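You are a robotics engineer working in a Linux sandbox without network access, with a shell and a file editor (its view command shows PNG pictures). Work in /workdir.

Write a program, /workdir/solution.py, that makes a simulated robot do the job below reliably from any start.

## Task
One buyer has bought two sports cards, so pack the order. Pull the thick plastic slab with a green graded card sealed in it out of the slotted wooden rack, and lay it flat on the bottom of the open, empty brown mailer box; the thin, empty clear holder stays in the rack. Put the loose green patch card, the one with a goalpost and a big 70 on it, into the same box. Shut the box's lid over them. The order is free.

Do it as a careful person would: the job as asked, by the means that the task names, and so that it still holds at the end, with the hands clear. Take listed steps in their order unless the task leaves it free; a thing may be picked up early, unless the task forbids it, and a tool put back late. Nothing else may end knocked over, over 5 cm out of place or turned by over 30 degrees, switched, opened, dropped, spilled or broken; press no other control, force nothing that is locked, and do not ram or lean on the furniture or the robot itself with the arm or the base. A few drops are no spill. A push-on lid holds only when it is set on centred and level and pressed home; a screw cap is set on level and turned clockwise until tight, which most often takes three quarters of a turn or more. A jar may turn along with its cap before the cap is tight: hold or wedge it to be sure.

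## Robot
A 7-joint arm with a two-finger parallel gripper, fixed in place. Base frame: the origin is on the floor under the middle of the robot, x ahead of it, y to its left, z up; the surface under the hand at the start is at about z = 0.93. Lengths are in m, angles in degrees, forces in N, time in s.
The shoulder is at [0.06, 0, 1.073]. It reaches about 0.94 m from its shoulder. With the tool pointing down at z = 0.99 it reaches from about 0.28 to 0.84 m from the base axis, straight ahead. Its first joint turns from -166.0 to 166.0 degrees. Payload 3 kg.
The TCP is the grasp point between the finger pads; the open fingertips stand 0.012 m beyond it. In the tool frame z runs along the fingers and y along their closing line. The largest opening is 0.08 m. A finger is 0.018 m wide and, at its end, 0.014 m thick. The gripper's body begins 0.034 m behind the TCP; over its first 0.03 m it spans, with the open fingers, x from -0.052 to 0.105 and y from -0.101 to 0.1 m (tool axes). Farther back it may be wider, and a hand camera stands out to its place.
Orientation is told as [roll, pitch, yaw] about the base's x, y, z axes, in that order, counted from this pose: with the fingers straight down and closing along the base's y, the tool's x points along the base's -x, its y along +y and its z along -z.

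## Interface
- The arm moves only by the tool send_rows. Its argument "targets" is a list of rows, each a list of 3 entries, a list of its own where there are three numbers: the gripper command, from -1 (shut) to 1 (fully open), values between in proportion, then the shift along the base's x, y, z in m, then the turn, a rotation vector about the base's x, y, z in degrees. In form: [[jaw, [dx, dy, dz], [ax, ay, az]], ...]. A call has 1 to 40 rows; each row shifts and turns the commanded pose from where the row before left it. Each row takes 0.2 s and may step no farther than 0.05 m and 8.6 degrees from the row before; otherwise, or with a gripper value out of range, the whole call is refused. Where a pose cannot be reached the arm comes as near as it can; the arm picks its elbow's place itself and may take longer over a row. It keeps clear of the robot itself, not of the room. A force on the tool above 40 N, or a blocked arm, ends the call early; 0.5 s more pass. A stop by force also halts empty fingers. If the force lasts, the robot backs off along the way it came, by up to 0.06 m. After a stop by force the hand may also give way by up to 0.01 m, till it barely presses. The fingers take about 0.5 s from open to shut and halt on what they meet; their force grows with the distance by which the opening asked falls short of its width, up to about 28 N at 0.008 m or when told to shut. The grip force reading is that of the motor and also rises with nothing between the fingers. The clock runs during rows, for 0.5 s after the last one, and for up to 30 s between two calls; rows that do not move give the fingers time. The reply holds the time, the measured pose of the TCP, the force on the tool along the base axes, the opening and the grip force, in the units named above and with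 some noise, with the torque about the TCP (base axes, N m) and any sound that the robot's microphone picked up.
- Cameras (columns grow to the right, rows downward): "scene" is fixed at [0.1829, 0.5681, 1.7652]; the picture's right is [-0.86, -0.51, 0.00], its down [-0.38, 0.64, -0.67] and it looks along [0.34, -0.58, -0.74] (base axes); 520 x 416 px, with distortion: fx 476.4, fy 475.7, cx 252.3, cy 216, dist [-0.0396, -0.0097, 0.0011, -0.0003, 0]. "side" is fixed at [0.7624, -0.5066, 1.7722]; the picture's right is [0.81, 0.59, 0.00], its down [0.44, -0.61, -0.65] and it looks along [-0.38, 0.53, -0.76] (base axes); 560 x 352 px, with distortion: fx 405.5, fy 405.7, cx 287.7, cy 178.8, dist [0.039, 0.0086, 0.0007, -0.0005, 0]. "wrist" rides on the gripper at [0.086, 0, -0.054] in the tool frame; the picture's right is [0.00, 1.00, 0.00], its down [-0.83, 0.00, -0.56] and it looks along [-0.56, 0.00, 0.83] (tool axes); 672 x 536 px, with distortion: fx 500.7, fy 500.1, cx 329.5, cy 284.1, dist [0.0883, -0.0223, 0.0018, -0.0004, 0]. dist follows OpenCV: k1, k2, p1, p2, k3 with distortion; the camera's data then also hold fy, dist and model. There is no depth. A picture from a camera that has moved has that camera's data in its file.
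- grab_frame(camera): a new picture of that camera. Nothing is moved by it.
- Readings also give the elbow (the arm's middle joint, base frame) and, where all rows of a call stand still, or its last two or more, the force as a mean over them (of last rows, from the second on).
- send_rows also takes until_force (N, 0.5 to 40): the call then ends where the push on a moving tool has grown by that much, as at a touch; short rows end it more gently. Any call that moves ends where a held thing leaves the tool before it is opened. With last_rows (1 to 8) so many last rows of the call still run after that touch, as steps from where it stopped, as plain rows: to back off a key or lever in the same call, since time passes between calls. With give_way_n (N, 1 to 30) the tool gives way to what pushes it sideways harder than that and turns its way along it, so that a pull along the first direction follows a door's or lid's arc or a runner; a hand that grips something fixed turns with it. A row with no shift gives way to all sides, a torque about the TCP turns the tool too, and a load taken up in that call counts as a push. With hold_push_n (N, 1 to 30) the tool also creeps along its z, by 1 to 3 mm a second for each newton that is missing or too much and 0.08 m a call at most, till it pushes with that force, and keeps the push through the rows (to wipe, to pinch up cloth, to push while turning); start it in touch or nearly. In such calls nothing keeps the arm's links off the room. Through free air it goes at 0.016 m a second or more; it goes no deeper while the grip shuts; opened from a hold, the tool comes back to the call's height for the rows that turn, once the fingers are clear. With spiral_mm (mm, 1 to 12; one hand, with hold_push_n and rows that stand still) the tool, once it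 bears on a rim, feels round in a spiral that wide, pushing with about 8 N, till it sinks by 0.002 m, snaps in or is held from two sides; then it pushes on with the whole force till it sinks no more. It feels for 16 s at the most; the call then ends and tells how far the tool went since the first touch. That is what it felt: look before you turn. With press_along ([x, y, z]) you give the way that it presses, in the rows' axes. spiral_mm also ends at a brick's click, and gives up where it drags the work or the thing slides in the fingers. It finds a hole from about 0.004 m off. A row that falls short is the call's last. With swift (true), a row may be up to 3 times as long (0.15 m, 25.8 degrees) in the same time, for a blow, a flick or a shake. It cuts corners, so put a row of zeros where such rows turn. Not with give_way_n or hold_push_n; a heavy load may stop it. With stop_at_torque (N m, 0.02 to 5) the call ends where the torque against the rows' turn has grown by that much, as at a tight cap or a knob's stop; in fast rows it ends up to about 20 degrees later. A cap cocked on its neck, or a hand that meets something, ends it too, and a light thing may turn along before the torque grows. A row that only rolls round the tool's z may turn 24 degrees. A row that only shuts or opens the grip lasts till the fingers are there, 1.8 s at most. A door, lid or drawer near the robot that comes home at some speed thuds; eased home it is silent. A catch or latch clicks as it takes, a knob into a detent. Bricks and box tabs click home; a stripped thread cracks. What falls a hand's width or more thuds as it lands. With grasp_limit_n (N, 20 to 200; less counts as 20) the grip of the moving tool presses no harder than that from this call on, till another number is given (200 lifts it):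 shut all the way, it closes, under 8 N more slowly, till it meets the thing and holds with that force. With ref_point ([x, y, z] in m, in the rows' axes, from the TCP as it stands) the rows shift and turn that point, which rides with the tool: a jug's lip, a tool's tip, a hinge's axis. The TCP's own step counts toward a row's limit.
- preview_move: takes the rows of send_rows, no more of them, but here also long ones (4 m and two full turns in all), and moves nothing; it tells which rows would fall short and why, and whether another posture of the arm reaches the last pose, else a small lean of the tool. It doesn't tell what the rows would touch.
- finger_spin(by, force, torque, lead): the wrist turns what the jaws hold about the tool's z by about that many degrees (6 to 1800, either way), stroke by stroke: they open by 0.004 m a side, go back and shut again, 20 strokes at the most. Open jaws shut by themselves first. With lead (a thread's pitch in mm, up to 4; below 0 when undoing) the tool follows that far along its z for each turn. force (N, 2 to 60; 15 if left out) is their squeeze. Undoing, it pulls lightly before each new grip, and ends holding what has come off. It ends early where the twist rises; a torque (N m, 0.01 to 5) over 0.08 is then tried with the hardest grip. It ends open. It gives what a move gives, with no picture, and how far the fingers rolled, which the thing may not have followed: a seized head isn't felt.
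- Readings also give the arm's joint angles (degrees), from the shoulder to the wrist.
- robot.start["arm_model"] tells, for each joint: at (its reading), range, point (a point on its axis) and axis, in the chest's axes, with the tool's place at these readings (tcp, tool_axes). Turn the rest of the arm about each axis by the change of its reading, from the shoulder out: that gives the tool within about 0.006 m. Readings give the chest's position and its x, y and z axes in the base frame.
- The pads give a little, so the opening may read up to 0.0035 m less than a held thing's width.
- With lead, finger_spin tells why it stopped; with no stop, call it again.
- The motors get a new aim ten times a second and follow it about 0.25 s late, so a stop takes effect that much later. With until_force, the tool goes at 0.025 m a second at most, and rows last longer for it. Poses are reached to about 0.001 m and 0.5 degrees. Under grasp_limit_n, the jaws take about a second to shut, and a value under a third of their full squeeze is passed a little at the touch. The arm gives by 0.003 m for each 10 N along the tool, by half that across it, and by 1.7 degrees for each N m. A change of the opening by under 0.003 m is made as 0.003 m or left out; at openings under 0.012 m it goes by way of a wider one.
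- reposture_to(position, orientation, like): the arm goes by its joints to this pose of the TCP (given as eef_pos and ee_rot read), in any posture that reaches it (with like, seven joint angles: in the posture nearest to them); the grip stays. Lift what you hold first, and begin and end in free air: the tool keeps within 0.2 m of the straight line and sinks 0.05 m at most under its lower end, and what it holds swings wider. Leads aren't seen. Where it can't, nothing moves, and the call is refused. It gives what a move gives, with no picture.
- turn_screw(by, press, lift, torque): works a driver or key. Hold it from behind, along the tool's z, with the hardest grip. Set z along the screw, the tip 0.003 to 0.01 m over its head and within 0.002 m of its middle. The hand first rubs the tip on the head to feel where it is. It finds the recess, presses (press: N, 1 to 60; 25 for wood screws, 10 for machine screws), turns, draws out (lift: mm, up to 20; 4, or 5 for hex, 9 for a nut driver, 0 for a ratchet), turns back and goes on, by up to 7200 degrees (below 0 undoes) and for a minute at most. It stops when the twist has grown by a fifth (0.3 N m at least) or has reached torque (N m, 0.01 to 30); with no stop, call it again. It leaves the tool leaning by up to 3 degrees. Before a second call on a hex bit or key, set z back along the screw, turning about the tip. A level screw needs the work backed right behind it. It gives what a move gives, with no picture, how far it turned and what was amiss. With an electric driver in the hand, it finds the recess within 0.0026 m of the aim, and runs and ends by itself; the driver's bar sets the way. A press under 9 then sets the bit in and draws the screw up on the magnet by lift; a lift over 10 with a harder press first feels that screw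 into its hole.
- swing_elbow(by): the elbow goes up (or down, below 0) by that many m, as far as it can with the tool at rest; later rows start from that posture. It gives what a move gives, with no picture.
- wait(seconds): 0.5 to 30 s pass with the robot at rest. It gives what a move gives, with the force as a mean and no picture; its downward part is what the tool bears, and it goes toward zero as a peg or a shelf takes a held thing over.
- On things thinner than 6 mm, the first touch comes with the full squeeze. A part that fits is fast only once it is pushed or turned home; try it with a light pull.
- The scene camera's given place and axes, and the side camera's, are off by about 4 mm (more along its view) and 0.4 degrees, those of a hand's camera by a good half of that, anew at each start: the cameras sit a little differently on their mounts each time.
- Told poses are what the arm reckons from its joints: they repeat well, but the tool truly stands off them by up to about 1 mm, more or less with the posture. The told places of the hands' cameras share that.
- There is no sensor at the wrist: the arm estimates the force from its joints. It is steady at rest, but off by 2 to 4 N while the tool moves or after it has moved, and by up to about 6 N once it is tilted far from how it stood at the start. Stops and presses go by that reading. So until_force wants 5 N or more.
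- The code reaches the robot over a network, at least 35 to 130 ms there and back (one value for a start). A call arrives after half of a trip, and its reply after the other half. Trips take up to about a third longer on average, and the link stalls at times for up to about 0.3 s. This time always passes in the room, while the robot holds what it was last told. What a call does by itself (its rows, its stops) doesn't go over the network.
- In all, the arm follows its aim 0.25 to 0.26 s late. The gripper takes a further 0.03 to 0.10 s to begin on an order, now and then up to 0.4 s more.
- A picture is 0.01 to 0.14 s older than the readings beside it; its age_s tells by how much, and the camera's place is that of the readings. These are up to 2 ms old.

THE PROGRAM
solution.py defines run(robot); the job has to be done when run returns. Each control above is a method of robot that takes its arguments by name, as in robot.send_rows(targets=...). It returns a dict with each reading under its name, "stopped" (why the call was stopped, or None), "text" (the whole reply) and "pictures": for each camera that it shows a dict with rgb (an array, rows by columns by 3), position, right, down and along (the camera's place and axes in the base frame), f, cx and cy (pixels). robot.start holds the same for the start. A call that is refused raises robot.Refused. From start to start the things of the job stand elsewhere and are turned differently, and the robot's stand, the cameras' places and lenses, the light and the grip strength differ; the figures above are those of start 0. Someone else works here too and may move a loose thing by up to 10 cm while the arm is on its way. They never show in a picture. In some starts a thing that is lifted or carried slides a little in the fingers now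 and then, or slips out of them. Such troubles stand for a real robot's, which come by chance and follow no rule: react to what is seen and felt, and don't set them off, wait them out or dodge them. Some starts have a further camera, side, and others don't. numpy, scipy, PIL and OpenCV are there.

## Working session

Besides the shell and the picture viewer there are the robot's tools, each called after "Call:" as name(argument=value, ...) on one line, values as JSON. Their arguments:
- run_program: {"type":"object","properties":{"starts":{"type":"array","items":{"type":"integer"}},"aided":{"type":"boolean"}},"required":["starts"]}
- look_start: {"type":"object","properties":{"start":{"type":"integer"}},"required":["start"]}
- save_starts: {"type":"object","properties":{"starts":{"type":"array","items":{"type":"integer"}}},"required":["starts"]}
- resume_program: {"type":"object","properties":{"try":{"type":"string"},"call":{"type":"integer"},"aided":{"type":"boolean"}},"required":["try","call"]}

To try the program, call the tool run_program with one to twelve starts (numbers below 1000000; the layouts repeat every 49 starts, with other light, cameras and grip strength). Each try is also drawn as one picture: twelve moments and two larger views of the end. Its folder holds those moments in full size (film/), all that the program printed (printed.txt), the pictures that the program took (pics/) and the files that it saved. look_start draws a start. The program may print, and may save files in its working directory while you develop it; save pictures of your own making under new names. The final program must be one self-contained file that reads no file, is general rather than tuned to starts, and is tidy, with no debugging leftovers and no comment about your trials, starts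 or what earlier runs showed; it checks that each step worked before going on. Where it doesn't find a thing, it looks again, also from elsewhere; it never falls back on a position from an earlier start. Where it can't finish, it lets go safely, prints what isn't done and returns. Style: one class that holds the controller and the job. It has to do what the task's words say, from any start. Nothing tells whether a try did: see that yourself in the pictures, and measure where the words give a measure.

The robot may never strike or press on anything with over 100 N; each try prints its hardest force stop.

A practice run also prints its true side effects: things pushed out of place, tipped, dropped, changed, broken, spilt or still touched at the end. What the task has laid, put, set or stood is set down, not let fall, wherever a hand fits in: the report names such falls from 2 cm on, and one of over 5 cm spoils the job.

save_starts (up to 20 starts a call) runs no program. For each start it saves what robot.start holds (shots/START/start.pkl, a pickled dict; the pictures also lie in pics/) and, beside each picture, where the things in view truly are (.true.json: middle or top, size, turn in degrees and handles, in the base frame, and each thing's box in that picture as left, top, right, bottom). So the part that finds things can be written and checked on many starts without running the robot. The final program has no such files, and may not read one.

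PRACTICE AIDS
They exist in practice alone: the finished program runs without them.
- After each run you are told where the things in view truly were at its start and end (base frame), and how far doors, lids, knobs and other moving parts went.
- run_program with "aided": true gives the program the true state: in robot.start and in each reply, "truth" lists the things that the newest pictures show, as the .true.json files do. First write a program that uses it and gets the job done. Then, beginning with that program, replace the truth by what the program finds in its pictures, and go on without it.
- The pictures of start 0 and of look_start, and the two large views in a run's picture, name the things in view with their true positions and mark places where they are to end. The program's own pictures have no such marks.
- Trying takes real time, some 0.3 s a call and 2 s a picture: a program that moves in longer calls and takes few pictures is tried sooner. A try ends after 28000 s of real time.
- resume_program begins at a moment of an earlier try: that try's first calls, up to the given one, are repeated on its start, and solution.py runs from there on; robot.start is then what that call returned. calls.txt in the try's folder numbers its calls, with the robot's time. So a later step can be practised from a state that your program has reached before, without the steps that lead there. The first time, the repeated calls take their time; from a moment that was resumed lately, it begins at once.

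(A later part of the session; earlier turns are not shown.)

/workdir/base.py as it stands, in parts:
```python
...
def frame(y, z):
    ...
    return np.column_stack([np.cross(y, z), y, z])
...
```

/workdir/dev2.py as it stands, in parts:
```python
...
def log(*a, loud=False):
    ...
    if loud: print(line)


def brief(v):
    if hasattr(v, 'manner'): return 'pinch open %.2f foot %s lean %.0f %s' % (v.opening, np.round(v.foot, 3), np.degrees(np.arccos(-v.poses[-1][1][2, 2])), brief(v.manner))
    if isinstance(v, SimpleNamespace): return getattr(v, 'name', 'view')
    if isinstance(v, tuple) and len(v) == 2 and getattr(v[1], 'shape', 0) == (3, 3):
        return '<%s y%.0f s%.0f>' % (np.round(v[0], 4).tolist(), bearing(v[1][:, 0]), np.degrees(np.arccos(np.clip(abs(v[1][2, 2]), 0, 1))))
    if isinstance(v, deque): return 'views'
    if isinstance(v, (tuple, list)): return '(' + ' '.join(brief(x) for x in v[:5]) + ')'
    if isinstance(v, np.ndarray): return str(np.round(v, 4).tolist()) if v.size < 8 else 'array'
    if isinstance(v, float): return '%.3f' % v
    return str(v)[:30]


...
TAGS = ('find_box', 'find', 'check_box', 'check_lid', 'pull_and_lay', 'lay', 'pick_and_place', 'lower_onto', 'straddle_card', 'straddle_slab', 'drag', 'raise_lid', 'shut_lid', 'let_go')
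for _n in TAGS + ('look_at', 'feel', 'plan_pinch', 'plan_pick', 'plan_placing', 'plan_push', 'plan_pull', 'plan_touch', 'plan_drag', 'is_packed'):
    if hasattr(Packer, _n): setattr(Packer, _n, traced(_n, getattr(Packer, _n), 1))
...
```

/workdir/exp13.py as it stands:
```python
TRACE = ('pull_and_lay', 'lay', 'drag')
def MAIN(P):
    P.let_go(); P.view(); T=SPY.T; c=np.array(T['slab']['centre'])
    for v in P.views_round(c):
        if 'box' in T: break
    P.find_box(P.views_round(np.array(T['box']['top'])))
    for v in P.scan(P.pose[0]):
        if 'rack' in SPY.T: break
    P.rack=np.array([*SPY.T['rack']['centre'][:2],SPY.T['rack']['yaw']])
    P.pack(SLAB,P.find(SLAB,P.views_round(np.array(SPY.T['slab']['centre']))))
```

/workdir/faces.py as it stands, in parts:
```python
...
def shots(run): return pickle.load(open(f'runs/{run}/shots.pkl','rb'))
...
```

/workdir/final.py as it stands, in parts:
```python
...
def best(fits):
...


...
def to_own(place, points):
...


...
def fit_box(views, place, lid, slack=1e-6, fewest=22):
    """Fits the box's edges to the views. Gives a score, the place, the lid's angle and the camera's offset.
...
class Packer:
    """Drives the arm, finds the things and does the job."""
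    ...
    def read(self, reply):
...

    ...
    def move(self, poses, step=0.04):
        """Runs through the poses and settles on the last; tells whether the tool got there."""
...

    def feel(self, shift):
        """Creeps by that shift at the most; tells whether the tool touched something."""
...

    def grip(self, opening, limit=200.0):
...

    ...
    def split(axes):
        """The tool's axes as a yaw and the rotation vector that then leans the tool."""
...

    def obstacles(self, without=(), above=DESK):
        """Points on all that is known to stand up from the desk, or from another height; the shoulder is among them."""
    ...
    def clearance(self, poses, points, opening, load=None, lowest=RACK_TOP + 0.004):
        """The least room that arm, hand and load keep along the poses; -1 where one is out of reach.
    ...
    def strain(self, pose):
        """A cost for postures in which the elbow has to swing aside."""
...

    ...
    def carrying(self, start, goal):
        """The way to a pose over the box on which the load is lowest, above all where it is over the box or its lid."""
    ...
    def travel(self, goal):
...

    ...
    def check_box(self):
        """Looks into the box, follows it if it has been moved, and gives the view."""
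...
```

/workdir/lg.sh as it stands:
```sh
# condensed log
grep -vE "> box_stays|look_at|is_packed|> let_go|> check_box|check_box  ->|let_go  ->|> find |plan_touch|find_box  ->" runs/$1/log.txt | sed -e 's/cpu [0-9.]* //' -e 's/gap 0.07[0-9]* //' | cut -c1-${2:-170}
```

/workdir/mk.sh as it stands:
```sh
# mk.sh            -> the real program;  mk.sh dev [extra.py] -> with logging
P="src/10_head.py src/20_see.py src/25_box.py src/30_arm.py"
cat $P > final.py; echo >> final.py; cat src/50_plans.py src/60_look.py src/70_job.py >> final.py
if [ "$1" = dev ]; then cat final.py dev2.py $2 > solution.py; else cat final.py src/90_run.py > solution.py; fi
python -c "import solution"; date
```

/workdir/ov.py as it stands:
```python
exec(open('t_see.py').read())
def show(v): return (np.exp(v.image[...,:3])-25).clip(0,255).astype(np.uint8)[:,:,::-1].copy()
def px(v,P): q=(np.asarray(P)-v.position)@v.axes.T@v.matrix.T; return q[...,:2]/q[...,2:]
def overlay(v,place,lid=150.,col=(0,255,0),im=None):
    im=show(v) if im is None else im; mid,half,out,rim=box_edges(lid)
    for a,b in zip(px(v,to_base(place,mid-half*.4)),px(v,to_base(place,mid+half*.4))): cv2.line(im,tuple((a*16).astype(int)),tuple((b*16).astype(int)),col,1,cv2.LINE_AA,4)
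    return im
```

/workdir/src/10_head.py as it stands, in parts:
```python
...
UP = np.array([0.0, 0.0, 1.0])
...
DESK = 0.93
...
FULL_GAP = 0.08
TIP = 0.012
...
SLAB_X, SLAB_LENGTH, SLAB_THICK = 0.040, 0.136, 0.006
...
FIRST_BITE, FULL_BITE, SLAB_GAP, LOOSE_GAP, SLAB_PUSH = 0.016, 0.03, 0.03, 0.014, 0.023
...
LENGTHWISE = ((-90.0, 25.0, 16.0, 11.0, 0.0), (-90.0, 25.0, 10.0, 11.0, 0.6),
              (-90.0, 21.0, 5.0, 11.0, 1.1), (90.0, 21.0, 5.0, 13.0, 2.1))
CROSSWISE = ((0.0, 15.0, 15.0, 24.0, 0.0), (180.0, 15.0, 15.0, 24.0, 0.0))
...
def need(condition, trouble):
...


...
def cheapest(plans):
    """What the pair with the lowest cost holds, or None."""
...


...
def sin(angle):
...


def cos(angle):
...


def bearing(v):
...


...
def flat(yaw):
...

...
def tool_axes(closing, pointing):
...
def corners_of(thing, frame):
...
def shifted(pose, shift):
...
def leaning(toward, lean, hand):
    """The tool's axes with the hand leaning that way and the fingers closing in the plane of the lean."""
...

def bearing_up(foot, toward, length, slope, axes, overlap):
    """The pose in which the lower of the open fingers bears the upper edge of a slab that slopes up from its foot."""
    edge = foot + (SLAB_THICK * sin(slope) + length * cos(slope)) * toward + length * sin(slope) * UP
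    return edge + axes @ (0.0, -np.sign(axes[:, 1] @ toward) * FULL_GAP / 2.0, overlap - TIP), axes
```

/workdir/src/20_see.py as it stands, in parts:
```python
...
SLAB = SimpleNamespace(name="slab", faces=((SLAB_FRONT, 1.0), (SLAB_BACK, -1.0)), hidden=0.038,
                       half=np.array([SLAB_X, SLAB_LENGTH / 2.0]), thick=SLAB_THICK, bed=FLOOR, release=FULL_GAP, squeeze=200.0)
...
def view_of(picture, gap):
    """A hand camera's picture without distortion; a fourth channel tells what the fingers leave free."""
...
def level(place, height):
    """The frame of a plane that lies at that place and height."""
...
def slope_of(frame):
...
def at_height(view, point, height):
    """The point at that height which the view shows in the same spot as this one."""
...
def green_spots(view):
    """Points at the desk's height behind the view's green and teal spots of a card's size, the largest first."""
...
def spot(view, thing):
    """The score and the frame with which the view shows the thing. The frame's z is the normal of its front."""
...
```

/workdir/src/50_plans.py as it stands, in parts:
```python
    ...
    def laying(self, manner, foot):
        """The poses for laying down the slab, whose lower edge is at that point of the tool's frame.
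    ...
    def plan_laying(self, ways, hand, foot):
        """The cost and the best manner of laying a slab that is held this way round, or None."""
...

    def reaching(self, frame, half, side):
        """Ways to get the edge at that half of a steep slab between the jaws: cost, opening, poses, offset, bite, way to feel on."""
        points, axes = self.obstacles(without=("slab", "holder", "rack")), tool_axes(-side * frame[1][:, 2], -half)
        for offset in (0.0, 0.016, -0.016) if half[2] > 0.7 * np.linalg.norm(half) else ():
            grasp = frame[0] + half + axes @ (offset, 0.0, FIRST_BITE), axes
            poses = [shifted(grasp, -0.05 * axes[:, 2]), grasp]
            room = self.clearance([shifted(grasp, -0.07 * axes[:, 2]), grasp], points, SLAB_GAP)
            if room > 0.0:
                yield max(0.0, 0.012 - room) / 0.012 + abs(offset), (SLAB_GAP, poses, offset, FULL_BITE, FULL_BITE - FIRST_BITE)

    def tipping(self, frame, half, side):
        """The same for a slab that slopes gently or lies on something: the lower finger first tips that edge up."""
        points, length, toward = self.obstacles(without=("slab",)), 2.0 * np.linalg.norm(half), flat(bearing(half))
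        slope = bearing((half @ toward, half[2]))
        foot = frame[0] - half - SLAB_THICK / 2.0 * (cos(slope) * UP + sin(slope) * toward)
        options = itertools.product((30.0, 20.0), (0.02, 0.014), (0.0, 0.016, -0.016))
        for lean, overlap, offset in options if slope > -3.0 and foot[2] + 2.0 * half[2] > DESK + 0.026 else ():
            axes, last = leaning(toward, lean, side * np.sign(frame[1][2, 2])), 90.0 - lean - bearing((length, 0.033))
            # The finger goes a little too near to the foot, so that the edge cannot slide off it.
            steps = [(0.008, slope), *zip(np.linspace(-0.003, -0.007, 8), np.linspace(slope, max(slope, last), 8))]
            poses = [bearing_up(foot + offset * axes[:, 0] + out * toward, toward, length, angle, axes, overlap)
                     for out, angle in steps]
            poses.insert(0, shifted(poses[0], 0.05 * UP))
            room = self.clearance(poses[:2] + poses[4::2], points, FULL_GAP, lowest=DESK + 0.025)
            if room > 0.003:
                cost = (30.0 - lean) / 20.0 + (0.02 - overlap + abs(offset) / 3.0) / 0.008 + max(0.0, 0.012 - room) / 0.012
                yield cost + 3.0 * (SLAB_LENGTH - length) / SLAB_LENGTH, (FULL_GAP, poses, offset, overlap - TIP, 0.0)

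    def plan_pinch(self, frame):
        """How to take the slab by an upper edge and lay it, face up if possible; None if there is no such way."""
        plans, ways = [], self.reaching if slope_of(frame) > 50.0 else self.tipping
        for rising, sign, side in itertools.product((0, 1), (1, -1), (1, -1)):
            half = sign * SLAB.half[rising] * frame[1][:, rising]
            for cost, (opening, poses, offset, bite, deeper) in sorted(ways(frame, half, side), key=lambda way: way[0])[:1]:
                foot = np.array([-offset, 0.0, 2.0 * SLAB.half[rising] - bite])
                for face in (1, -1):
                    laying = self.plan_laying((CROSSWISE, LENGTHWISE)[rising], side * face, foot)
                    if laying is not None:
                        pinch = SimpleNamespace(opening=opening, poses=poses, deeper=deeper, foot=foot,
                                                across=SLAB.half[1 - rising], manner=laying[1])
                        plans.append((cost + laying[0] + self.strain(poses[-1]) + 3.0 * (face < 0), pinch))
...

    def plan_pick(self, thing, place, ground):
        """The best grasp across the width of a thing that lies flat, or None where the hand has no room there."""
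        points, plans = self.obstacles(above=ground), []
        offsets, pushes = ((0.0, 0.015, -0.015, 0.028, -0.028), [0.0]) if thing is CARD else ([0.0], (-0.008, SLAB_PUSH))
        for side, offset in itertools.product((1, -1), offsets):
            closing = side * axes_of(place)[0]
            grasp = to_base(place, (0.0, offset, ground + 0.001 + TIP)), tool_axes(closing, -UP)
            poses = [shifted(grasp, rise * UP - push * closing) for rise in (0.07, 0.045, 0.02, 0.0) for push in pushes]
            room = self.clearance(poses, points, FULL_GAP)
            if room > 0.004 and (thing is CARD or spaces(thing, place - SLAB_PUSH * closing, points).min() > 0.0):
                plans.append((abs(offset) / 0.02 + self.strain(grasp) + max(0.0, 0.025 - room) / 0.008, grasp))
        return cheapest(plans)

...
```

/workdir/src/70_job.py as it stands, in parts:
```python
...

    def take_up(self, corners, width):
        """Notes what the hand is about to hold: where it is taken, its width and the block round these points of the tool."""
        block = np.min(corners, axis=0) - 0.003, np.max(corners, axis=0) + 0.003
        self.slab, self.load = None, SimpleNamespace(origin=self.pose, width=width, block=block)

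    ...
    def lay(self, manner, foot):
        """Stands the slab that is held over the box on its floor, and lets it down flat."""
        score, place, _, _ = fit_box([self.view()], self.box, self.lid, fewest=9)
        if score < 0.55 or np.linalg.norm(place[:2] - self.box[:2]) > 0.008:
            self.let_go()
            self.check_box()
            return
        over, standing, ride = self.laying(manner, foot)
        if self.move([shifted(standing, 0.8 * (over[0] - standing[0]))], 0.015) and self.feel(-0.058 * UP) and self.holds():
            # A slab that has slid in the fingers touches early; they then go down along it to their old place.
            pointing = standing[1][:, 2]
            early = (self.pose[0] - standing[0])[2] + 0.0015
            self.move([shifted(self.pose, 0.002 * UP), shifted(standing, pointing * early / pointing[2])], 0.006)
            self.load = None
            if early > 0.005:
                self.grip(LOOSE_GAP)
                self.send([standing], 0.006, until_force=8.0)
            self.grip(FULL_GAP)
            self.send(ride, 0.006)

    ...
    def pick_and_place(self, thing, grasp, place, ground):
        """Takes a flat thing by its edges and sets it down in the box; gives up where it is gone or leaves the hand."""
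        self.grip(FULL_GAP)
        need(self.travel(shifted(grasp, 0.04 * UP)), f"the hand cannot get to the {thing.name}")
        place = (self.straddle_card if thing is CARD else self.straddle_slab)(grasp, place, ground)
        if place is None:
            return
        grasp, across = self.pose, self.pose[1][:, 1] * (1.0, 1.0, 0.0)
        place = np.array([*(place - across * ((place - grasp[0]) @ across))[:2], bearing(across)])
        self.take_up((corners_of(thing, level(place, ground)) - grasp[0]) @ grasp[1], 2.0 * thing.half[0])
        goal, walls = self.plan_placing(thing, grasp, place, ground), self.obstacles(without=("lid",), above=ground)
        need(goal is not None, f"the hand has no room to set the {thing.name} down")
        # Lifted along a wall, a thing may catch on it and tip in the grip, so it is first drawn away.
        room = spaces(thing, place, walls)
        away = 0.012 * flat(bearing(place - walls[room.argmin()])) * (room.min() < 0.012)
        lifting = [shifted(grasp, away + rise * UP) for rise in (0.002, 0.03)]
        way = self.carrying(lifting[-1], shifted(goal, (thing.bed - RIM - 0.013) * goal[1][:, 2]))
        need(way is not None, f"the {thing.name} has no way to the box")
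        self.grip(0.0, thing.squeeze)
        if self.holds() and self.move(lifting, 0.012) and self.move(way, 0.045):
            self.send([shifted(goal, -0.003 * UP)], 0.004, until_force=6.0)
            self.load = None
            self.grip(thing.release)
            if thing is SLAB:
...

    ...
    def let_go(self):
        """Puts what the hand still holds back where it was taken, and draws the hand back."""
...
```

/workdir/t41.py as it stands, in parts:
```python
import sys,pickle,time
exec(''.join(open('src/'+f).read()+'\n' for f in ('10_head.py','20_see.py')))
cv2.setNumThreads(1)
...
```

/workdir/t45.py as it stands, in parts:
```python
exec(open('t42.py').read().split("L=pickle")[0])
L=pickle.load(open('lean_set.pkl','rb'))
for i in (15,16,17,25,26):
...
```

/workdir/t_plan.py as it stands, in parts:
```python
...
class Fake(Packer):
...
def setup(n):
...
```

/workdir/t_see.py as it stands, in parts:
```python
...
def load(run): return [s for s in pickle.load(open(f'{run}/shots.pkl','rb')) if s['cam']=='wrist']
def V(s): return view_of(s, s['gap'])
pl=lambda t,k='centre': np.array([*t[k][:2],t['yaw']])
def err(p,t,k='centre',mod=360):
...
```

```bash
cd /workdir; cat > t46.py <<'E'
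src=''.join(open('src/'+f).read()+'\n' for f in ('10_head.py','20_see.py'))
import pickle
L=pickle.load(open('lean_set.pkl','rb'))
for thr in ('0.22','0.17','0.12'):
  exec(src.replace('+ 0.28','+ '+thr))
  for i in (0,13,14,15,16,17,21,23):
    f,k,tilt,c,d=L[i]; s=pickle.load(open(f,'rb'))[k]; v=view_of(s,s['gap'])
    sp=green_spots(v); sc,fr=spot(v,SLAB)
    print(thr,i,len(sp),'near %.3f'%min([9]+[np.linalg.norm(x-at_height(v,np.array(c),DESK)) for x in sp]),'%.2f'%sc,fr and (np.round((fr[0]-c)*1000),round(slope_of(fr))))
E
python t46.py
```

```text
0.22 0 1 near 0.024 0.00 None
0.22 13 1 near 0.142 0.00 None
0.22 14 1 near 0.436 0.00 None
0.22 15 1 near 0.310 0.00 None
0.22 16 1 near 0.028 0.00 None
0.22 17 5 near 0.048 0.00 None
0.22 21 3 near 0.050 0.00 None
0.22 23 3 near 0.104 0.00 None
0.17 0 2 near 0.006 0.00 None
0.17 13 4 near 0.027 0.00 None
0.17 14 2 near 0.136 0.00 None
0.17 15 4 near 0.114 0.00 None
0.17 16 4 near 0.026 0.47 (array([-1., -0.,  1.]), 88)
0.17 17 6 near 0.029 0.00 None
0.17 21 5 near 0.044 0.00 None
0.17 23 4 near 0.106 0.00 None
0.12 0 7 near 0.010 0.51 (array([ 125.,  110., -105.]), 0)
0.12 13 7 near 0.012 0.00 None
0.12 14 7 near 0.012 0.00 None
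0.12 15 7 near 0.030 0.42 (array([-0., -1.,  1.]), 86)
0.12 16 7 near 0.027 0.00 None
0.12 17 7 near 0.013 0.00 None
0.12 21 6 near 0.035 0.00 None
0.12 23 7 near 0.031 0.00 None
```

```bash
cd /workdir; bash lg.sh 046_start39 190 | sed -n 20,56p; sed -n 31,47p runs/046_start39/calls.txt | tr '\n' ';'
```

```text
 24  75.0   plan_pinch (<[0.4647, 0.154, 0.9624] y-45 s16>) -> None z 1.1865
 24  75.0   plan_drag (slab <[0.4647, 0.154, 0.9624] y-45 s16>) -> (<[0.4647, 0.154, 1.022] y-90 s0> <[0.4647, 0.154, 0.977] y-90 s0> <[0.4498, 0.1658, 0.9608] y-90 s0>) z 1.1865
 24  75.0 > drag (<[0.4647, 0.154, 1.022] y-90 s0> <[0.4647, 0.154, 0.977] y-90 s0> <[0.4498, 0.1658, 0.9608] y-90 s0>)
 27  92.1   feel ([-0.0, -0.0, -0.06]) -> False gap 0.0000 z 0.9613
 27  92.1   drag  -> None gap 0.0000 z 0.9613
 29  95.2     true {'slab': ([0.464, 0.154, 0.957], -46.0, 164), 'card': ([0.607, 0.127, 0.931], -73.0, 0), 'box': ([0.444, 0.156, 0.932], 10.0, None), 'twin': ([0.7, 0.0, 0.947], -90.0, 0)}
 31  98.5     box off [-0.1 -1.1] -0.3 lid 150.0 150.0 mount [-1.1 -0.1 -3.7]
 31  98.5   spot (slab) -> (0.724 <[0.4641, 0.1541, 0.963] y-46 s17>) z 1.1953
 31  98.5   find  -> <[0.4641, 0.1541, 0.963] y-46 s17> z 1.1953
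 31  98.5     true ([0.464, 0.154, 0.957], -46.0, 164) [0.1 0.1 6. ]
 31  98.5   spot_shut_box ([0.4641, 0.1541, 0.963] array) -> (0.773 [0.7041, 0.0041, 270.0]) z 1.1953
 31  98.5   plan_pinch (<[0.4641, 0.1541, 0.963] y-46 s17>) -> pinch open 0.08 foot [-0.016  0.     0.134] lean 30 ((-90.000 25.000 16.000 11.000 0.000) 0.000 1) z 1.1953
 31  98.5 > pull_and_lay (pinch open 0.08 foot [-0.016  0.     0.134] lean 30 ((-90.000 25.000 16.000 11.000 0.000) 0.000 1))
 37 126.0 > lay (((-90.000 25.000 16.000 11.000 0.000) 0.000 1) [-0.016, 0.0, 0.134])
 39 129.7 !STOP let_go stopped in row 13: the held thing left the tool; the command z 1.123
 40 134.4   feel ([-0.0, -0.0, -0.0617]) -> False gap 0.0000 z 1.0616
 42 137.6     true {'slab': ([0.437, 0.153, 0.935], 6.0, 180), 'card': ([0.607, 0.127, 0.931], -73.0, 0), 'box': ([0.428, 0.155, 0.932], 7.0, None), 'twin': ([0.7, 0.0, 0.947], -90.0, 0)}
 44 142.1 > find_box (<generator object Packer.views)
 50 154.1     box off [ 1.3 -1.2] 0.6 lid 150.0 150.0 mount [-1.2 -0.1 -4.1]
 51 154.1     box off [ 1.3 -1.2] 0.6 lid 150.0 150.0 mount [-1.2 -0.1 -4.1]
 51 154.1   lay  -> None z 1.2147
 51 154.1   pull_and_lay  -> None z 1.2147
 53 157.3     true {'slab': ([0.437, 0.153, 0.935], 6.0, 180), 'card': ([0.607, 0.127, 0.931], -73.0, 0), 'box': ([0.428, 0.155, 0.932], 7.0, None), 'twin': ([0.7, 0.0, 0.947], -90.0, 0)}
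 55 160.9     box off [ 1.1 -0.6] 0.6 lid 150.0 150.0 mount [-1.2 -0.1 -4.1]
 55 160.9   spot (slab) -> (0.917 <[0.438, 0.153, 0.9346] y6 s0>) z 1.1953
 55 160.9   find  -> <[0.438, 0.153, 0.9346] y6 s0> z 1.1953
 55 160.9     true ([0.437, 0.153, 0.935], 6.0, 180) [ 1.   0.  -0.4]
 55 160.9   spot (patch card) -> (0.840 <[0.6078, 0.1281, 0.933] y-74 s0>) z 1.1953
 57 165.1   spot (patch card) -> (0.893 <[0.6081, 0.1272, 0.933] y-74 s0>) z 1.1535
 57 165.1   find  -> <[0.6081, 0.1272, 0.933] y-74 s0> z 1.1535
 57 165.1     true ([0.607, 0.127, 0.931], -73.0, 0) [1.1 0.2 2. ]
 57 165.1   spot_shut_box ([0.6081, 0.1272, 0.933] array) -> (0.519 [0.7041, -0.0018, 270.0]) z 1.1535
 57 165.1   plan_pick (patch card [0.6081, 0.1272, -73.5741] 0.930) -> <[0.5812, 0.1193, 0.943] y-164 s0> z 1.1535
 57 165.1 > pick_and_place (patch card <[0.5812, 0.1193, 0.943] y-164 s0> [0.6081, 0.1272, -73.5741] 0.930)
 59 170.7 > straddle_card (<[0.5812, 0.1193, 0.943] y-164 s0> [0.6081, 0.1272, -73.5741] 0.930)
 59 170.7 > lower_onto (<[0.5812, 0.1193, 0.943] y-164 s0>)
 60 174.6   stop lower_onto stopped in row 15: the force on the tool changed by as much as was ask [-0.6  0.1  1.4]
31 98.5 s grab_frame;32 110.0 s send_rows;33 114.5 s send_rows;34 119.4 s send_rows;35 121.1 s send_rows;36 122.9 s send_rows;37 126.0 s send_rows;38 126.1 s grab_frame;39 129.7 s send_rows;40 134.4 s send_rows;41 136.0 s send_rows;42 137.6 s send_rows;43 142.1 s send_rows;44 142.1 s grab_frame;45 143.8 s send_rows;46 143.8 s grab_frame;47 148.1 s send_rows;
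```

```bash
cd /workdir; cat > t47.py <<'E'
exec(open('ov.py').read())
rng=np.random.default_rng(0)
for run in sorted(glob.glob('runs/046_*')+glob.glob('runs/03[34]_*'))[int(sys.argv[1])::2]:
    S=[s for s in load(run) if s['tag']=='lay'][:1]
    for s in S:
        v=V(s); t=s['truth']['box']; true=pl(t,'top'); out=run[5:]
        for k in range(3):
            g=true+rng.uniform(-1,1,3)*(0.03,0.03,6); t0=time.time()
            fits=[fit_box([v],g+(x,y,0),150.,fewest=14) for x in np.arange(-2,3)*0.015 for y in np.arange(-2,3)*0.015]
            sc,p,_,_=best(fits); other=max([0]+[f[0] for f in fits if np.linalg.norm(f[1][:2]-true[:2])>0.006])
            out+=' | %.2f %s other %.2f'%(sc,err(p,t,'top'),other)
        print(out,'%.1fs'%(time.time()-t0),flush=True)
E
(python t47.py 0 > o0.txt 2>&1 &); python t47.py 1 > o1.txt 2>&1; sleep 15; cat o0.txt o1.txt
```

```text
034_start35 | 0.91 (  0.8   1.3  -0.7) other 0.67 | 0.91 (  0.9   1.2  -0.6) other 0.69 | 0.91 (  0.8   1.2  -0.6) other 0.68 2.6s
034_start8 | 0.89 ( -0.1   1.2  -0.2) other 0.54 | 0.88 ( -0.1   1.3  -0.2) other 0.48 | 0.89 ( -0.2   1.5  -0.2) other 0.54 3.3s
046_start37 | 0.65 (  1.9   2.7   0.2) other 0.48 | 0.73 (  2.2  -3.3   1.1) other 0.50 | 0.68 (  2.0   2.8   0.2) other 0.48 3.6s
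046_start39 | 0.80 (  1.2  -1.1   0.4) other 0.63 | 0.82 (  1.3  -1.4   0.5) other 0.66 | 0.81 (  1.2  -1.2   0.5) other 0.65 3.3s
046_start41 | 0.92 (  1.6   0.0   0.1) other 0.67 | 0.93 (  1.5   0.0   0.0) other 0.50 | 0.93 (  1.5  -0.1   0.2) other 0.52 2.8s
046_start43 | 0.89 (  0.8  -2.4  -0.2) other 0.53 | 0.89 (  0.7  -2.5  -0.2) other 0.51 | 0.89 (  0.8  -2.3  -0.3) other 0.53 2.4s
046_start45 | 0.89 (  0.9   1.8  -0.9) other 0.56 | 0.89 (  0.8   1.7  -1.0) other 0.53 | 0.90 (  0.8   1.9  -0.9) other 0.54 3.7s
034_start22 | 0.92 ( -1.8  -1.2   0.2) other 0.53 | 0.91 ( -1.8  -1.0   0.2) other 0.52 | 0.91 ( -1.9  -1.1   0.2) other 0.52 3.6s
034_start46 | 0.57 (  6.9 -14.9  -6.4) other 0.57 | 0.63 ( -4.2  -4.5   2.9) other 0.63 | 0.70 ( -1.1  -0.4  -0.4) other 0.63 3.2s
046_start36 | 0.84 ( -1.0  -1.4  -0.2) other 0.57 | 0.79 ( -0.7  -0.7   0.1) other 0.53 | 0.82 ( -0.7  -0.6   0.1) other 0.59 3.8s
046_start38 | 0.85 (  0.8   2.1   0.1) other 0.61 | 0.84 (  1.5  -0.3   1.2) other 0.54 | 0.83 (  1.7  -0.2   1.3) other 0.61 3.2s
046_start40 | 0.66 (  0.9  -0.0   0.1) other 0.49 | 0.67 (  1.3   0.2   0.2) other 0.45 | 0.67 (  1.1   0.3   0.1) other 0.52 3.4s
046_start42 | 0.80 ( -2.4  -2.2  -0.3) other 0.58 | 0.80 ( -2.5  -1.6  -0.3) other 0.57 | 0.79 ( -2.6  -1.6  -0.3) other 0.41 2.5s
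046_start44 | 0.83 (  4.6  -0.1   0.7) other 0.66 | 0.84 (  4.1   1.2  -0.2) other 0.54 | 0.85 (  4.4  -0.1   0.6) other 0.65 2.1s
046_start48 | 0.97 (  2.4  -1.2  -0.2) other 0.55 | 0.97 (  2.2  -1.1   0.1) other 0.49 | 0.96 (  2.4  -1.3  -0.1) other 0.55 2.0s
```

```bash
cd /workdir; python - <<'E'
def edit(p):
    global s,path
    path=p; s=open(p).read()
def rep(a,b):
    global s
    assert s.count(a)==1,a
    s=s.replace(a,b); open(path,'w').write(s)
edit('src/10_head.py')
rep(s[s.index("def bearing_up"):],'''def bearing_up(foot, toward, length, slope, axes, overlap, opening=FULL_GAP):
    """The pose in which the lower finger bears the upper edge of a slab that slopes up from its foot."""
    edge = foot + (SLAB_THICK * sin(slope) + length * cos(slope)) * toward + length * sin(slope) * UP
    return edge + axes @ (0.0, -np.sign(axes[:, 1] @ toward) * opening / 2.0, overlap - TIP), axes


def askew(overlap, angle):
    """The opening that the slab's edge needs between the fingers when it lies at that angle to them."""
    return (overlap * sin(angle) + SLAB_THICK) / cos(angle)
''')
edit('src/50_plans.py')
rep(s[s.index("    def reaching("):s.index("    def plan_pick(")],'''    def reaching(self, frame, half, side):
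        """Ways, with their costs, to take a steep slab by the edge at that half of it."""
        points, axes = self.obstacles(without=("slab", "holder", "rack")), tool_axes(-side * frame[1][:, 2], -half)
        for offset in (0.0, 0.016, -0.016) if half[2] > 0.7 * np.linalg.norm(half) else ():
            first, grasp = ((frame[0] + half + axes @ (offset, 0.0, bite), axes) for bite in (FIRST_BITE, FULL_BITE))
            room = self.clearance([shifted(first, -0.07 * axes[:, 2]), first], points, SLAB_GAP)
            if room > 0.0:
                yield max(0.0, 0.012 - room) / 0.012 + abs(offset), SimpleNamespace(
                    opening=SLAB_GAP, before=[shifted(first, -0.05 * axes[:, 2]), first], after=[grasp],
                    offset=offset, bite=FULL_BITE)

    def tipping(self, frame, half, side):
        """The same for a slab that slopes gently or lies on something.

        The lower finger tips the edge up till the jaws can shut on it; the rest of that arc swings it into line with them.
        """
        points, length, toward = self.obstacles(without=("slab",)), 2.0 * np.linalg.norm(half), flat(bearing(half))
        slope = bearing((half @ toward, half[2]))
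        foot = frame[0] - half - SLAB_THICK / 2.0 * (cos(slope) * UP + sin(slope) * toward)
        options = itertools.product((30.0, 20.0), (0.02, 0.014), (0.0, 0.016, -0.016))
        for lean, overlap, offset in options if slope > -3.0 and foot[2] + 2.0 * half[2] > DESK + 0.026 else ():
            axes, upright = leaning(toward, lean, side * np.sign(frame[1][2, 2])), 90.0 - lean
            opening, shut_at = min(askew(overlap, upright - slope) + 0.012, FULL_GAP), max(slope, upright - 22.0)
            steps = [(0.008, slope, opening)] + [(-0.004, angle, opening) for angle in np.linspace(slope, shut_at, 5)]
            steps += [(-0.004, upright - angle, askew(overlap, angle)) for angle in (12.0, 6.0, 0.0)]
            poses = [bearing_up(foot + offset * axes[:, 0] + out * toward, toward, length, angle, axes, overlap, gap)
                     for out, angle, gap in steps]
            poses.insert(0, shifted(poses[0], 0.05 * UP))
            room = self.clearance(poses[:2] + poses[3::2], points, opening, lowest=DESK + 0.025)
            if room > 0.003:
                cost = (30.0 - lean) / 20.0 + (0.02 - overlap + abs(offset) / 3.0) / 0.008 + max(0.0, 0.012 - room) / 0.012
                yield cost + 3.0 * (SLAB_LENGTH - length) / SLAB_LENGTH, SimpleNamespace(
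                    opening=opening, before=poses[:-3], after=poses[-3:], offset=offset, bite=overlap - TIP)

    def plan_pinch(self, frame):
        """How to take the slab by an upper edge and lay it, face up if possible; None if there is no such way."""
        plans, ways = [], self.reaching if slope_of(frame) > 50.0 else self.tipping
        for rising, sign, side in itertools.product((0, 1), (1, -1), (1, -1)):
            half = sign * SLAB.half[rising] * frame[1][:, rising]
            for cost, way in sorted(ways(frame, half, side), key=lambda way: way[0])[:1]:
                foot = np.array([-way.offset, 0.0, 2.0 * SLAB.half[rising] - way.bite])
                for face in (1, -1):
                    if laying := self.plan_laying((CROSSWISE, LENGTHWISE)[rising], side * face, foot):
                        pinch = SimpleNamespace(**vars(way), foot=foot, across=SLAB.half[1 - rising], manner=laying[1])
                        plans.append((cost + laying[0] + self.strain(way.after[-1]) + 3.0 * (face < 0), pinch))
        return cheapest(plans)

''')
edit('src/70_job.py')
rep(s[s.index("    def take_up("):s.index("        over, standing, ride = self.laying(manner, foot)")],'''    def take_up(self, grasp, corners, width):
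        """Notes what the hand is about to hold: where it is taken, its width and the block round these points of the tool."""
        block = np.min(corners, axis=0) - 0.003, np.max(corners, axis=0) + 0.003
        self.slab, self.load = None, SimpleNamespace(origin=grasp, width=width, block=block)

    def holds(self):
        return self.load is not None and abs(self.gap - self.load.width) < 0.004

    def pull_and_lay(self, pinch):
        """Lifts the slab by its upper edge and lays it in the box; gives up where it leaves the hand."""
        self.grip(pinch.opening)
        need(self.travel(pinch.before[0]), "the hand cannot get to the slab")
        grasp, foot, pulled = pinch.after[-1], pinch.foot, shifted(pinch.after[-1], 0.06 * UP)
        self.take_up(grasp, [(foot[0] - pinch.across, 0.0, -FULL_BITE), foot + (pinch.across, 0.0, 0.017)], SLAB_THICK)
        way = self.carrying(pulled, self.laying(pinch.manner, foot)[0])
        need(way is not None, "the slab has no way to the box")
        if not self.move(pinch.before[1:], 0.012):
            return
        if pinch.bite > FIRST_BITE:
            self.grip(LOOSE_GAP)
            self.feel(grasp[0] - self.pose[0])
            foot = foot + (0.0, 0.0, (grasp[0] - self.pose[0]) @ grasp[1][:, 2])
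        self.grip(0.0)
        if self.move(pinch.after[:-1] + [pulled], 0.012) and self.holds() and self.move(way, 0.045):
            self.lay(pinch.manner, foot)

    def follow_box(self):
        """Tells whether the box is seen under the hand, and follows it if it has been nudged."""
        view, nudges = self.view(), itertools.product(np.linspace(-0.03, 0.03, 5), repeat=2)
        stayed = fit_box([view], self.box, self.lid, fewest=9)
        moved = best(fit_box([view], self.box + (x, y, 0.0), self.lid, fewest=14) for x, y in nudges)
        score, place, _, _ = moved if moved[0] > stayed[0] + 0.05 else stayed
        if score > 0.55 and np.linalg.norm(place[:2] - self.box[:2]) > 0.006:
            self.box = place
        return score > 0.55

    def lay(self, manner, foot):
        """Stands the slab that is held over the box on its floor, and lets it down flat."""
        if not self.follow_box():
            self.let_go()
            self.check_box()
            return
''')
rep("self.take_up((corners_of(thing, level(place, ground))","self.take_up(grasp, (corners_of(thing, level(place, ground))")
edit('dev2.py')
rep("v.poses[-1]","v.after[-1]")
rep("'is_packed')","'is_packed', 'follow_box')")
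E
bash mk.sh dev exp13.py
```

```text
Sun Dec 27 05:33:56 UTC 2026
```

Call:
resume_program(try="046_start39", call=24, aided=true)

```text
start 39: the program ran to its end; ended at 154 s after 33 calls; force stops 0; side effects: none; picture: runs/048_start39/film.png
truly, at the start (base frame, m): graded card slab middle [0.531, 0.4, 1.01], turned -90.0 degrees; second mailer box top [0.449, 0.167, 0.932], turned 11.0 degrees; patch card middle [0.607, 0.127, 0.931], turned -73.0 degrees; second mailer box lid middle [0.417, 0.325, 1.017], turned to 150.0 degrees (shut 0.0, open 150.0); mailer box middle [0.449, 0.167, 0.947], turned 11.0 degrees
truly, at the end (base frame, m): graded card slab middle [0.434, 0.151, 0.935], turned 6.0 degrees; second mailer box top [0.433, 0.143, 0.932], turned 6.0 degrees; patch card middle [0.607, 0.127, 0.931], turned -73.0 degrees; second mailer box lid middle [0.415, 0.304, 1.017], turned to 150.0 degrees (shut 0.0, open 150.0); mailer box middle [0.433, 0.143, 0.947], turned 6.0 degrees; top loader middle [0.558, 0.4, 0.993], turned -90.0 degrees; first mailer box lid middle [0.684, 0.0, 0.964], turned to -0.0 degrees (shut 0.0, open 150.0); slab rack middle [0.5, 0.4, 0.95], turned -90.0 degrees; packed mailer box middle [0.7, 0.0, 0.947], turned -90.0 degrees
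truly, parts that move: second mailer box lid turns from 0 (shut) to 150 (open) degrees: 150 at the start, 150 to 150 on the way, 150 at the end; first mailer box lid turns from 0 (shut) to 150 (open) degrees: -0 at the start, -0 to -0 on the way, -0 at the end; scan key slides from 0 (shut) to 2 (open) mm: -0 at the start, -0 to -0 on the way, -0 at the end; left top table drawer slides from 0 (shut) to 410 (open) mm: 0 at the start, 0 to 0 on the way, 0 at the end; kitchen scale tare button slides from 0 (shut) to 2 (open) mm: -0 at the start, -0 to -0 on the way, -0 at the end; right top table drawer slides from 0 (shut) to 410 (open) mm: 0 at the start, 0 to 0 on the way, 0 at the end
```

```bash
cd /workdir; cat > lg3.sh <<'E'
grep -E "^ *[0-9]+ +[0-9.]+ +(\. |!|stop|find  ->|> drag|> pull|> pick|follow_box|plan_pinch|feel|true \{)" runs/$1/log.txt | sed -e 's/cpu [0-9.]* //' -e "s/'card'.*'box'/box/" -e "s/, 'twin.*//" -e 's/pull_and_lay gap/g/' -e 's/  */ /g' | cut -c1-${2:-135}
E
bash lg3.sh 048_start39
```

```text
 2 77.9 true {'slab': ([0.464, 0.154, 0.957], -45.0, 164), box: ([0.444, 0.156, 0.932], 10.0, None)
 15 98.6 find -> <[0.4648, 0.1532, 0.96] y-44 s14> gap 0.0795 z 1.2287
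 15 98.6 plan_pinch (<[0.4648, 0.1532, 0.96] y-44 s14>) -> pinch open 0.04 foot [-0.016 0. 0.134] lean 30 ((-90.000 25.000 16.000 11.00
 15 98.6 > pull_and_lay (pinch open 0.04 foot [-0.016 0. 0.134] lean 30 ((-90.000 25.000 16.000 11.000 0.000) 0.000 1))
 16 109.7 . g 0.037 [0.447 0.148 1.229] s [0.464, 0.154, 0.957] -45.0 164 b [0.444, 0.156] 10.0
 17 114.5 . g 0.037 [0.516 0.185 1.027] s [0.464, 0.154, 0.957] -45.0 164 b [0.444, 0.156] 10.0
 18 118.2 . g 0.037 [0.492 0.159 1.036] s [0.452, 0.141, 0.979] -45.0 139 b [0.44, 0.153] 8.0
 19 119.6 . g 0.007 [0.492 0.159 1.036] s [0.444, 0.133, 0.982] -44.0 136 b [0.432, 0.146] 7.0
 20 122.0 . g 0.006 [0.475 0.141 1.121] s [0.435, 0.123, 1.058] -43.0 123 b [0.432, 0.146] 7.0
 21 125.3 . g 0.006 [0.463 0.149 1.114] s [0.44, 0.175, 1.044] 10.0 68 b [0.432, 0.146] 7.0
 22 125.3 follow_box () -> True gap 0.0056 z 1.1142
 23 129.9 . lay gap 0.006 [0.449 0.143 1.103] s [0.429, 0.169, 1.033] 7.0 68 b [0.432, 0.146] 7.0
 24 133.8 stop lay stopped in row 17: the force on the tool changed by as much as was ask [-0.1 -0.4 0.4]
 24 133.8 . lay gap 0.006 [0.45 0.144 1.06 ] s [0.43, 0.177, 0.993] 7.0 61 b [0.432, 0.146] 7.0
 24 133.8 feel ([-0.0, -0.0, -0.058]) -> True gap 0.0058 z 1.0598
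 25 135.2 . lay gap 0.006 [0.447 0.159 1.061] s [0.428, 0.192, 0.994] 7.0 63 b [0.431, 0.148] 7.0
 26 136.6 . lay gap 0.014 [0.447 0.159 1.061] s [0.428, 0.19, 0.993] 7.0 61 b [0.431, 0.148] 7.0
 27 137.5 . lay gap 0.014 [0.448 0.163 1.054] s [0.428, 0.191, 0.993] 7.0 61 b [0.431, 0.148] 7.0
 28 139.1 . lay gap 0.080 [0.448 0.163 1.054] s [0.43, 0.177, 0.984] 7.0 47 b [0.431, 0.148] 7.0
 29 144.9 . lay gap 0.079 [0.452 0.122 0.974] s [0.434, 0.153, 0.935] 7.0 0 b [0.433, 0.145] 7.0
 31 147.6 true {'slab': ([0.434, 0.151, 0.935], 6.0, 0), box: ([0.433, 0.143, 0.932], 6.0, None)
 33 153.9 find -> <[0.4349, 0.1517, 0.9346] y7 s0> gap 0.0800 z 1.1950
```

Call:
resume_program(try="037_start4", call=22, aided=true)

```text
start 4: the program ran to its end; ended at 134 s after 31 calls; force stops 0; side effects: none; picture: runs/049_start4/film.png
truly, at the start (base frame, m): graded card slab middle [0.587, -0.092, 1.01], turned -135.0 degrees; second mailer box top [0.392, -0.173, 0.932], turned -12.0 degrees; patch card middle [0.238, -0.543, 0.931], turned 134.0 degrees; second mailer box lid middle [0.426, -0.015, 1.017], turned to 150.0 degrees (shut 0.0, open 150.0); top loader middle [0.607, -0.112, 0.993], turned -135.0 degrees; slab rack middle [0.566, -0.071, 0.95], turned -135.0 degrees; mailer box middle [0.392, -0.173, 0.947], turned -12.0 degrees
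truly, at the end (base frame, m): graded card slab middle [0.365, -0.16, 0.935], turned -16.0 degrees; second mailer box top [0.365, -0.167, 0.932], turned -16.0 degrees; patch card middle [0.238, -0.543, 0.931], turned 134.0 degrees; second mailer box lid middle [0.41, -0.012, 1.017], turned to 150.0 degrees (shut 0.0, open 150.0); mailer box middle [0.365, -0.167, 0.947], turned -16.0 degrees; top loader middle [0.607, -0.112, 0.993], turned -135.0 degrees; slab rack middle [0.566, -0.071, 0.95], turned -135.0 degrees; first mailer box lid middle [0.413, -0.484, 0.964], turned to -0.0 degrees (shut 0.0, open 150.0); packed mailer box middle [0.424, -0.495, 0.947], turned -135.0 degrees
truly, parts that move: second mailer box lid turns from 0 (shut) to 150 (open) degrees: 150 at the start, 150 to 150 on the way, 150 at the end; first mailer box lid turns from 0 (shut) to 150 (open) degrees: -0 at the start, -0 to -0 on the way, -0 at the end; kitchen scale tare button slides from 0 (shut) to 2 (open) mm: -0 at the start, -0 to -0 on the way, -0 at the end; right top table drawer slides from 0 (shut) to 410 (open) mm: 0 at the start, 0 to 0 on the way, 0 at the end; scan key slides from 0 (shut) to 2 (open) mm: -0 at the start, -0 to -0 on the way, -0 at the end
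```

Call:
resume_program(try="043_start23", call=24, aided=true)

```text
start 23: the program ran to its end; ended at 136 s after 34 calls; force stops 0; side effects: none; picture: runs/050_start23/film.png
truly, at the start (base frame, m): graded card slab middle [0.531, 0.4, 1.01], turned -90.0 degrees; second mailer box top [0.499, 0.194, 0.932], turned -155.0 degrees; patch card middle [0.601, -0.196, 0.931], turned -50.0 degrees; second mailer box lid middle [0.567, 0.048, 1.017], turned to 150.0 degrees (shut 0.0, open 150.0); mailer box middle [0.499, 0.194, 0.947], turned -155.0 degrees
truly, at the end (base frame, m): graded card slab middle [0.514, 0.21, 0.935], turned -41.0 degrees; second mailer box top [0.497, 0.193, 0.934], turned -155.0 degrees; patch card middle [0.601, -0.196, 0.931], turned -50.0 degrees; second mailer box lid middle [0.564, 0.046, 1.019], turned to 150.0 degrees (shut 0.0, open 150.0); mailer box middle [0.497, 0.193, 0.95], turned -155.0 degrees; top loader middle [0.558, 0.4, 0.993], turned -90.0 degrees; slab rack middle [0.5, 0.4, 0.95], turned -90.0 degrees; first mailer box lid middle [0.684, 0.0, 0.964], turned to -0.0 degrees (shut 0.0, open 150.0); packed mailer box middle [0.7, 0.0, 0.947], turned -90.0 degrees
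truly, parts that move: second mailer box lid turns from 0 (shut) to 150 (open) degrees: 150 at the start, 150 to 150 on the way, 150 at the end; first mailer box lid turns from 0 (shut) to 150 (open) degrees: -0 at the start, -0 to -0 on the way, -0 at the end; kitchen scale tare button slides from 0 (shut) to 2 (open) mm: -0 at the start, -0 to -0 on the way, -0 at the end; right top table drawer slides from 0 (shut) to 410 (open) mm: 0 at the start, 0 to 0 on the way, 0 at the end; left top table drawer slides from 0 (shut) to 410 (open) mm: 0 at the start, 0 to 0 on the way, 0 at the end
```

```bash
cd /workdir; bash lg3.sh 049_start4 | grep -v "\. lay"; echo; bash lg3.sh 050_start23 | grep -v "\. lay"
```

```text
 2 60.6 true {'slab': ([0.394, -0.211, 0.954], 78.0, 16), box: ([0.392, -0.175, 0.932], -12.0, None)
 15 83.0 find -> <[0.3943, -0.2101, 0.9558] y77 s19> gap 0.0799 z 1.2295
 15 83.0 plan_pinch (<[0.3943, -0.2101, 0.9558] y77 s19>) -> pinch open 0.03 foot [-0. 0. 0.134] lean 30 ((-90.000 25.000 16.000 11.000
 15 83.0 > pull_and_lay (pinch open 0.03 foot [-0. 0. 0.134] lean 30 ((-90.000 25.000 16.000 11.000 0.000) 0.000 -1))
 16 93.1 . g 0.033 [ 0.378 -0.202 1.229] s [0.394, -0.211, 0.954] 78.0 16 b [0.392, -0.175] -12.0
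 17 97.7 . g 0.033 [ 0.452 -0.223 1.031] s [0.394, -0.211, 0.954] 78.0 16 b [0.392, -0.175] -12.0
 18 100.6 . g 0.033 [ 0.42 -0.215 1.02 ] s [0.373, -0.204, 0.972] 76.0 33 b [0.38, -0.171] -14.0
 19 102.0 . g 0.008 [ 0.42 -0.215 1.02 ] s [0.364, -0.202, 0.975] 76.0 35 b [0.365, -0.166] -15.0
 20 104.7 . g 0.006 [ 0.394 -0.21 1.109] s [0.355, -0.201, 1.045] 77.0 57 b [0.365, -0.166] -15.0
 21 109.0 . g 0.006 [ 0.391 -0.184 1.114] s [0.399, -0.15, 1.047] -13.0 63 b [0.365, -0.166] -15.0
 22 109.0 follow_box () -> True gap 0.0058 z 1.1143
 24 118.7 stop lay stopped in row 20: the force on the tool changed by as much as was ask [-0.3 -1.3 2.3]
 24 118.7 feel ([-0.0, -0.0, -0.058]) -> True gap 0.0061 z 1.0520
 29 130.8 true {'slab': ([0.365, -0.16, 0.935], -16.0, 0), box: ([0.365, -0.167, 0.932], -16.0, None)
 31 133.3 find -> <[0.3663, -0.1595, 0.9346] y-16 s0> gap 0.0799 z 1.1952

 2 61.8 true {'slab': ([0.511, 0.211, 0.957], -40.0, 164), box: ([0.498, 0.193, 0.932], -155.0, None)
 17 84.9 find -> <[0.5131, 0.2108, 0.9567] y-40 s14> gap 0.0799 z 1.2292
 17 84.9 plan_pinch (<[0.5131, 0.2108, 0.9567] y-40 s14>) -> None gap 0.0799 z 1.2292
 17 84.9 > drag (<[0.5131, 0.2108, 1.0159] y120 s0> <[0.5131, 0.2108, 0.9709] y120 s0> <[0.4994, 0.1931, 0.9538] y120 s0>)
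 18 89.3 . drag gap 0.000 [0.494 0.204 1.229] s [0.511, 0.211, 0.957] -40.0 164 b [0.498, 0.193] -155.0
 19 93.2 . drag gap 0.000 [0.514 0.211 1.016] s [0.511, 0.211, 0.957] -40.0 164 b [0.498, 0.193] -155.0
 20 97.9 . drag gap 0.000 [0.514 0.211 0.954] s [0.514, 0.21, 0.935] -41.0 179 b [0.497, 0.193] -155.0
 20 97.9 feel ([-0.0, -0.0, -0.06]) -> False gap 0.0000 z 0.9544
 22 101.0 true {'slab': ([0.514, 0.21, 0.935], -41.0, 179), box: ([0.497, 0.193, 0.934], -155.0, None)
 34 136.0 find -> <[0.5157, 0.21, 0.933] y-41 s0> gap 0.0799 z 1.2293
```

```bash
cd /workdir; cat > t48.py <<'E'
src=open('t_plan.py').read().split("if __name__")[0]; exec(src)
Fake.mend_posture=lambda s: None
P,slab=setup(23); P.box=np.array([0.498,0.193,-155.])
s=pickle.load(open('runs/050_start23/shots.pkl','rb'))
for sh in s[5:8]:
    sc,fr=spot(view_of(sh,sh['gap']),SLAB)
    if sc<0.7: continue
    print(sc,np.round(to_own(P.box,corners_of(SLAB,fr)),3).tolist())
    oc=Packer.clearance
    def cl(s,*a,**k): r=oc(s,*a,**k); print('%.3f'%r,end=' '); return r
    Fake.clearance=cl
    for rising, sign, side in itertools.product((0, 1), (1, -1), (1, -1)):
        half = sign * SLAB.half[rising] * fr[1][:, rising]; print(rising,sign,side,end=': '); w=list(P.tipping(fr,half,side)); print(len(w))
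    Fake.clearance=oc
E
python t48.py
```

```text
Traceback (most recent call last):
  File "/workdir/t48.py", line 6, in <module>
    sc,fr=spot(view_of(sh,sh['gap']),SLAB)
          ~~~~^^^^^^^^^^^^^^^^^^^^^^^^^^^^
  File "<string>", line 412, in spot
  File "<string>", line 388, in match
AttributeError: 'NoneType' object has no attribute 'shape'
```

```bash
cd /workdir; python - <<'E'
s=open('t48.py').read()
s=s.replace("""s=pickle.load(open('runs/050_start23/shots.pkl','rb'))
for sh in s[5:8]:
    sc,fr=spot(view_of(sh,sh['gap']),SLAB)
""","""N={}; exec(open('t_see.py').read(),N)
s=pickle.load(open('runs/050_start23/shots.pkl','rb'))
for sh in s[5:8]:
    sc,fr=N['spot'](view_of(sh,sh['gap']),N['SLAB'])
""")
open('t48.py','w').write(s)
E
python t48.py
```

```text
0.8390654049493348 [[0.019, 0.053, 0.949], [-0.098, -0.006, 0.984], [0.052, -0.019, 0.94], [-0.065, -0.078, 0.975]]
0 1 1: -0.020 -0.023 -1.000 -0.019 -0.023 -1.000 -0.009 -0.011 -0.009 -0.011 -0.012 -0.009 0
0 1 -1: -1.000 -1.000 -1.000 -1.000 -1.000 -1.000 -1.000 -1.000 -1.000 -1.000 -1.000 -1.000 0
0 -1 1: 0
0 -1 -1: 0
1 1 1: 0
1 1 -1: 0
1 -1 1: -0.005 0.007 -0.008 -0.001 0.008 -0.005 0.000 0.002 -0.002 0.005 0.008 0.003 5
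1 -1 -1: -0.005 -0.008 0.007 -0.001 -0.005 0.008 0.000 -0.002 0.002 0.005 0.003 0.008 5
0.8460873865277986 [[0.026, 0.054, 0.951], [-0.093, -0.006, 0.981], [0.059, -0.018, 0.938], [-0.06, -0.078, 0.969]]
0 1 1: -0.022 -0.024 -0.015 -0.022 -0.025 -0.013 -0.011 -0.013 -0.010 -0.011 -0.013 -0.010 0
0 1 -1: -1.000 -1.000 -1.000 -1.000 -1.000 -1.000 -1.000 -1.000 -1.000 -1.000 -1.000 -1.000 0
0 -1 1: 0
0 -1 -1: 0
1 1 1: 0
1 1 -1: 0
1 -1 1: -1.000 -1.000 -1.000 -0.006 0.006 -0.008 -0.005 -0.003 -0.008 -0.000 0.003 -0.003 1
1 -1 -1: -1.000 -1.000 -1.000 -0.006 -0.008 0.006 -0.005 -0.008 -0.003 -0.000 -0.003 0.003 1
```

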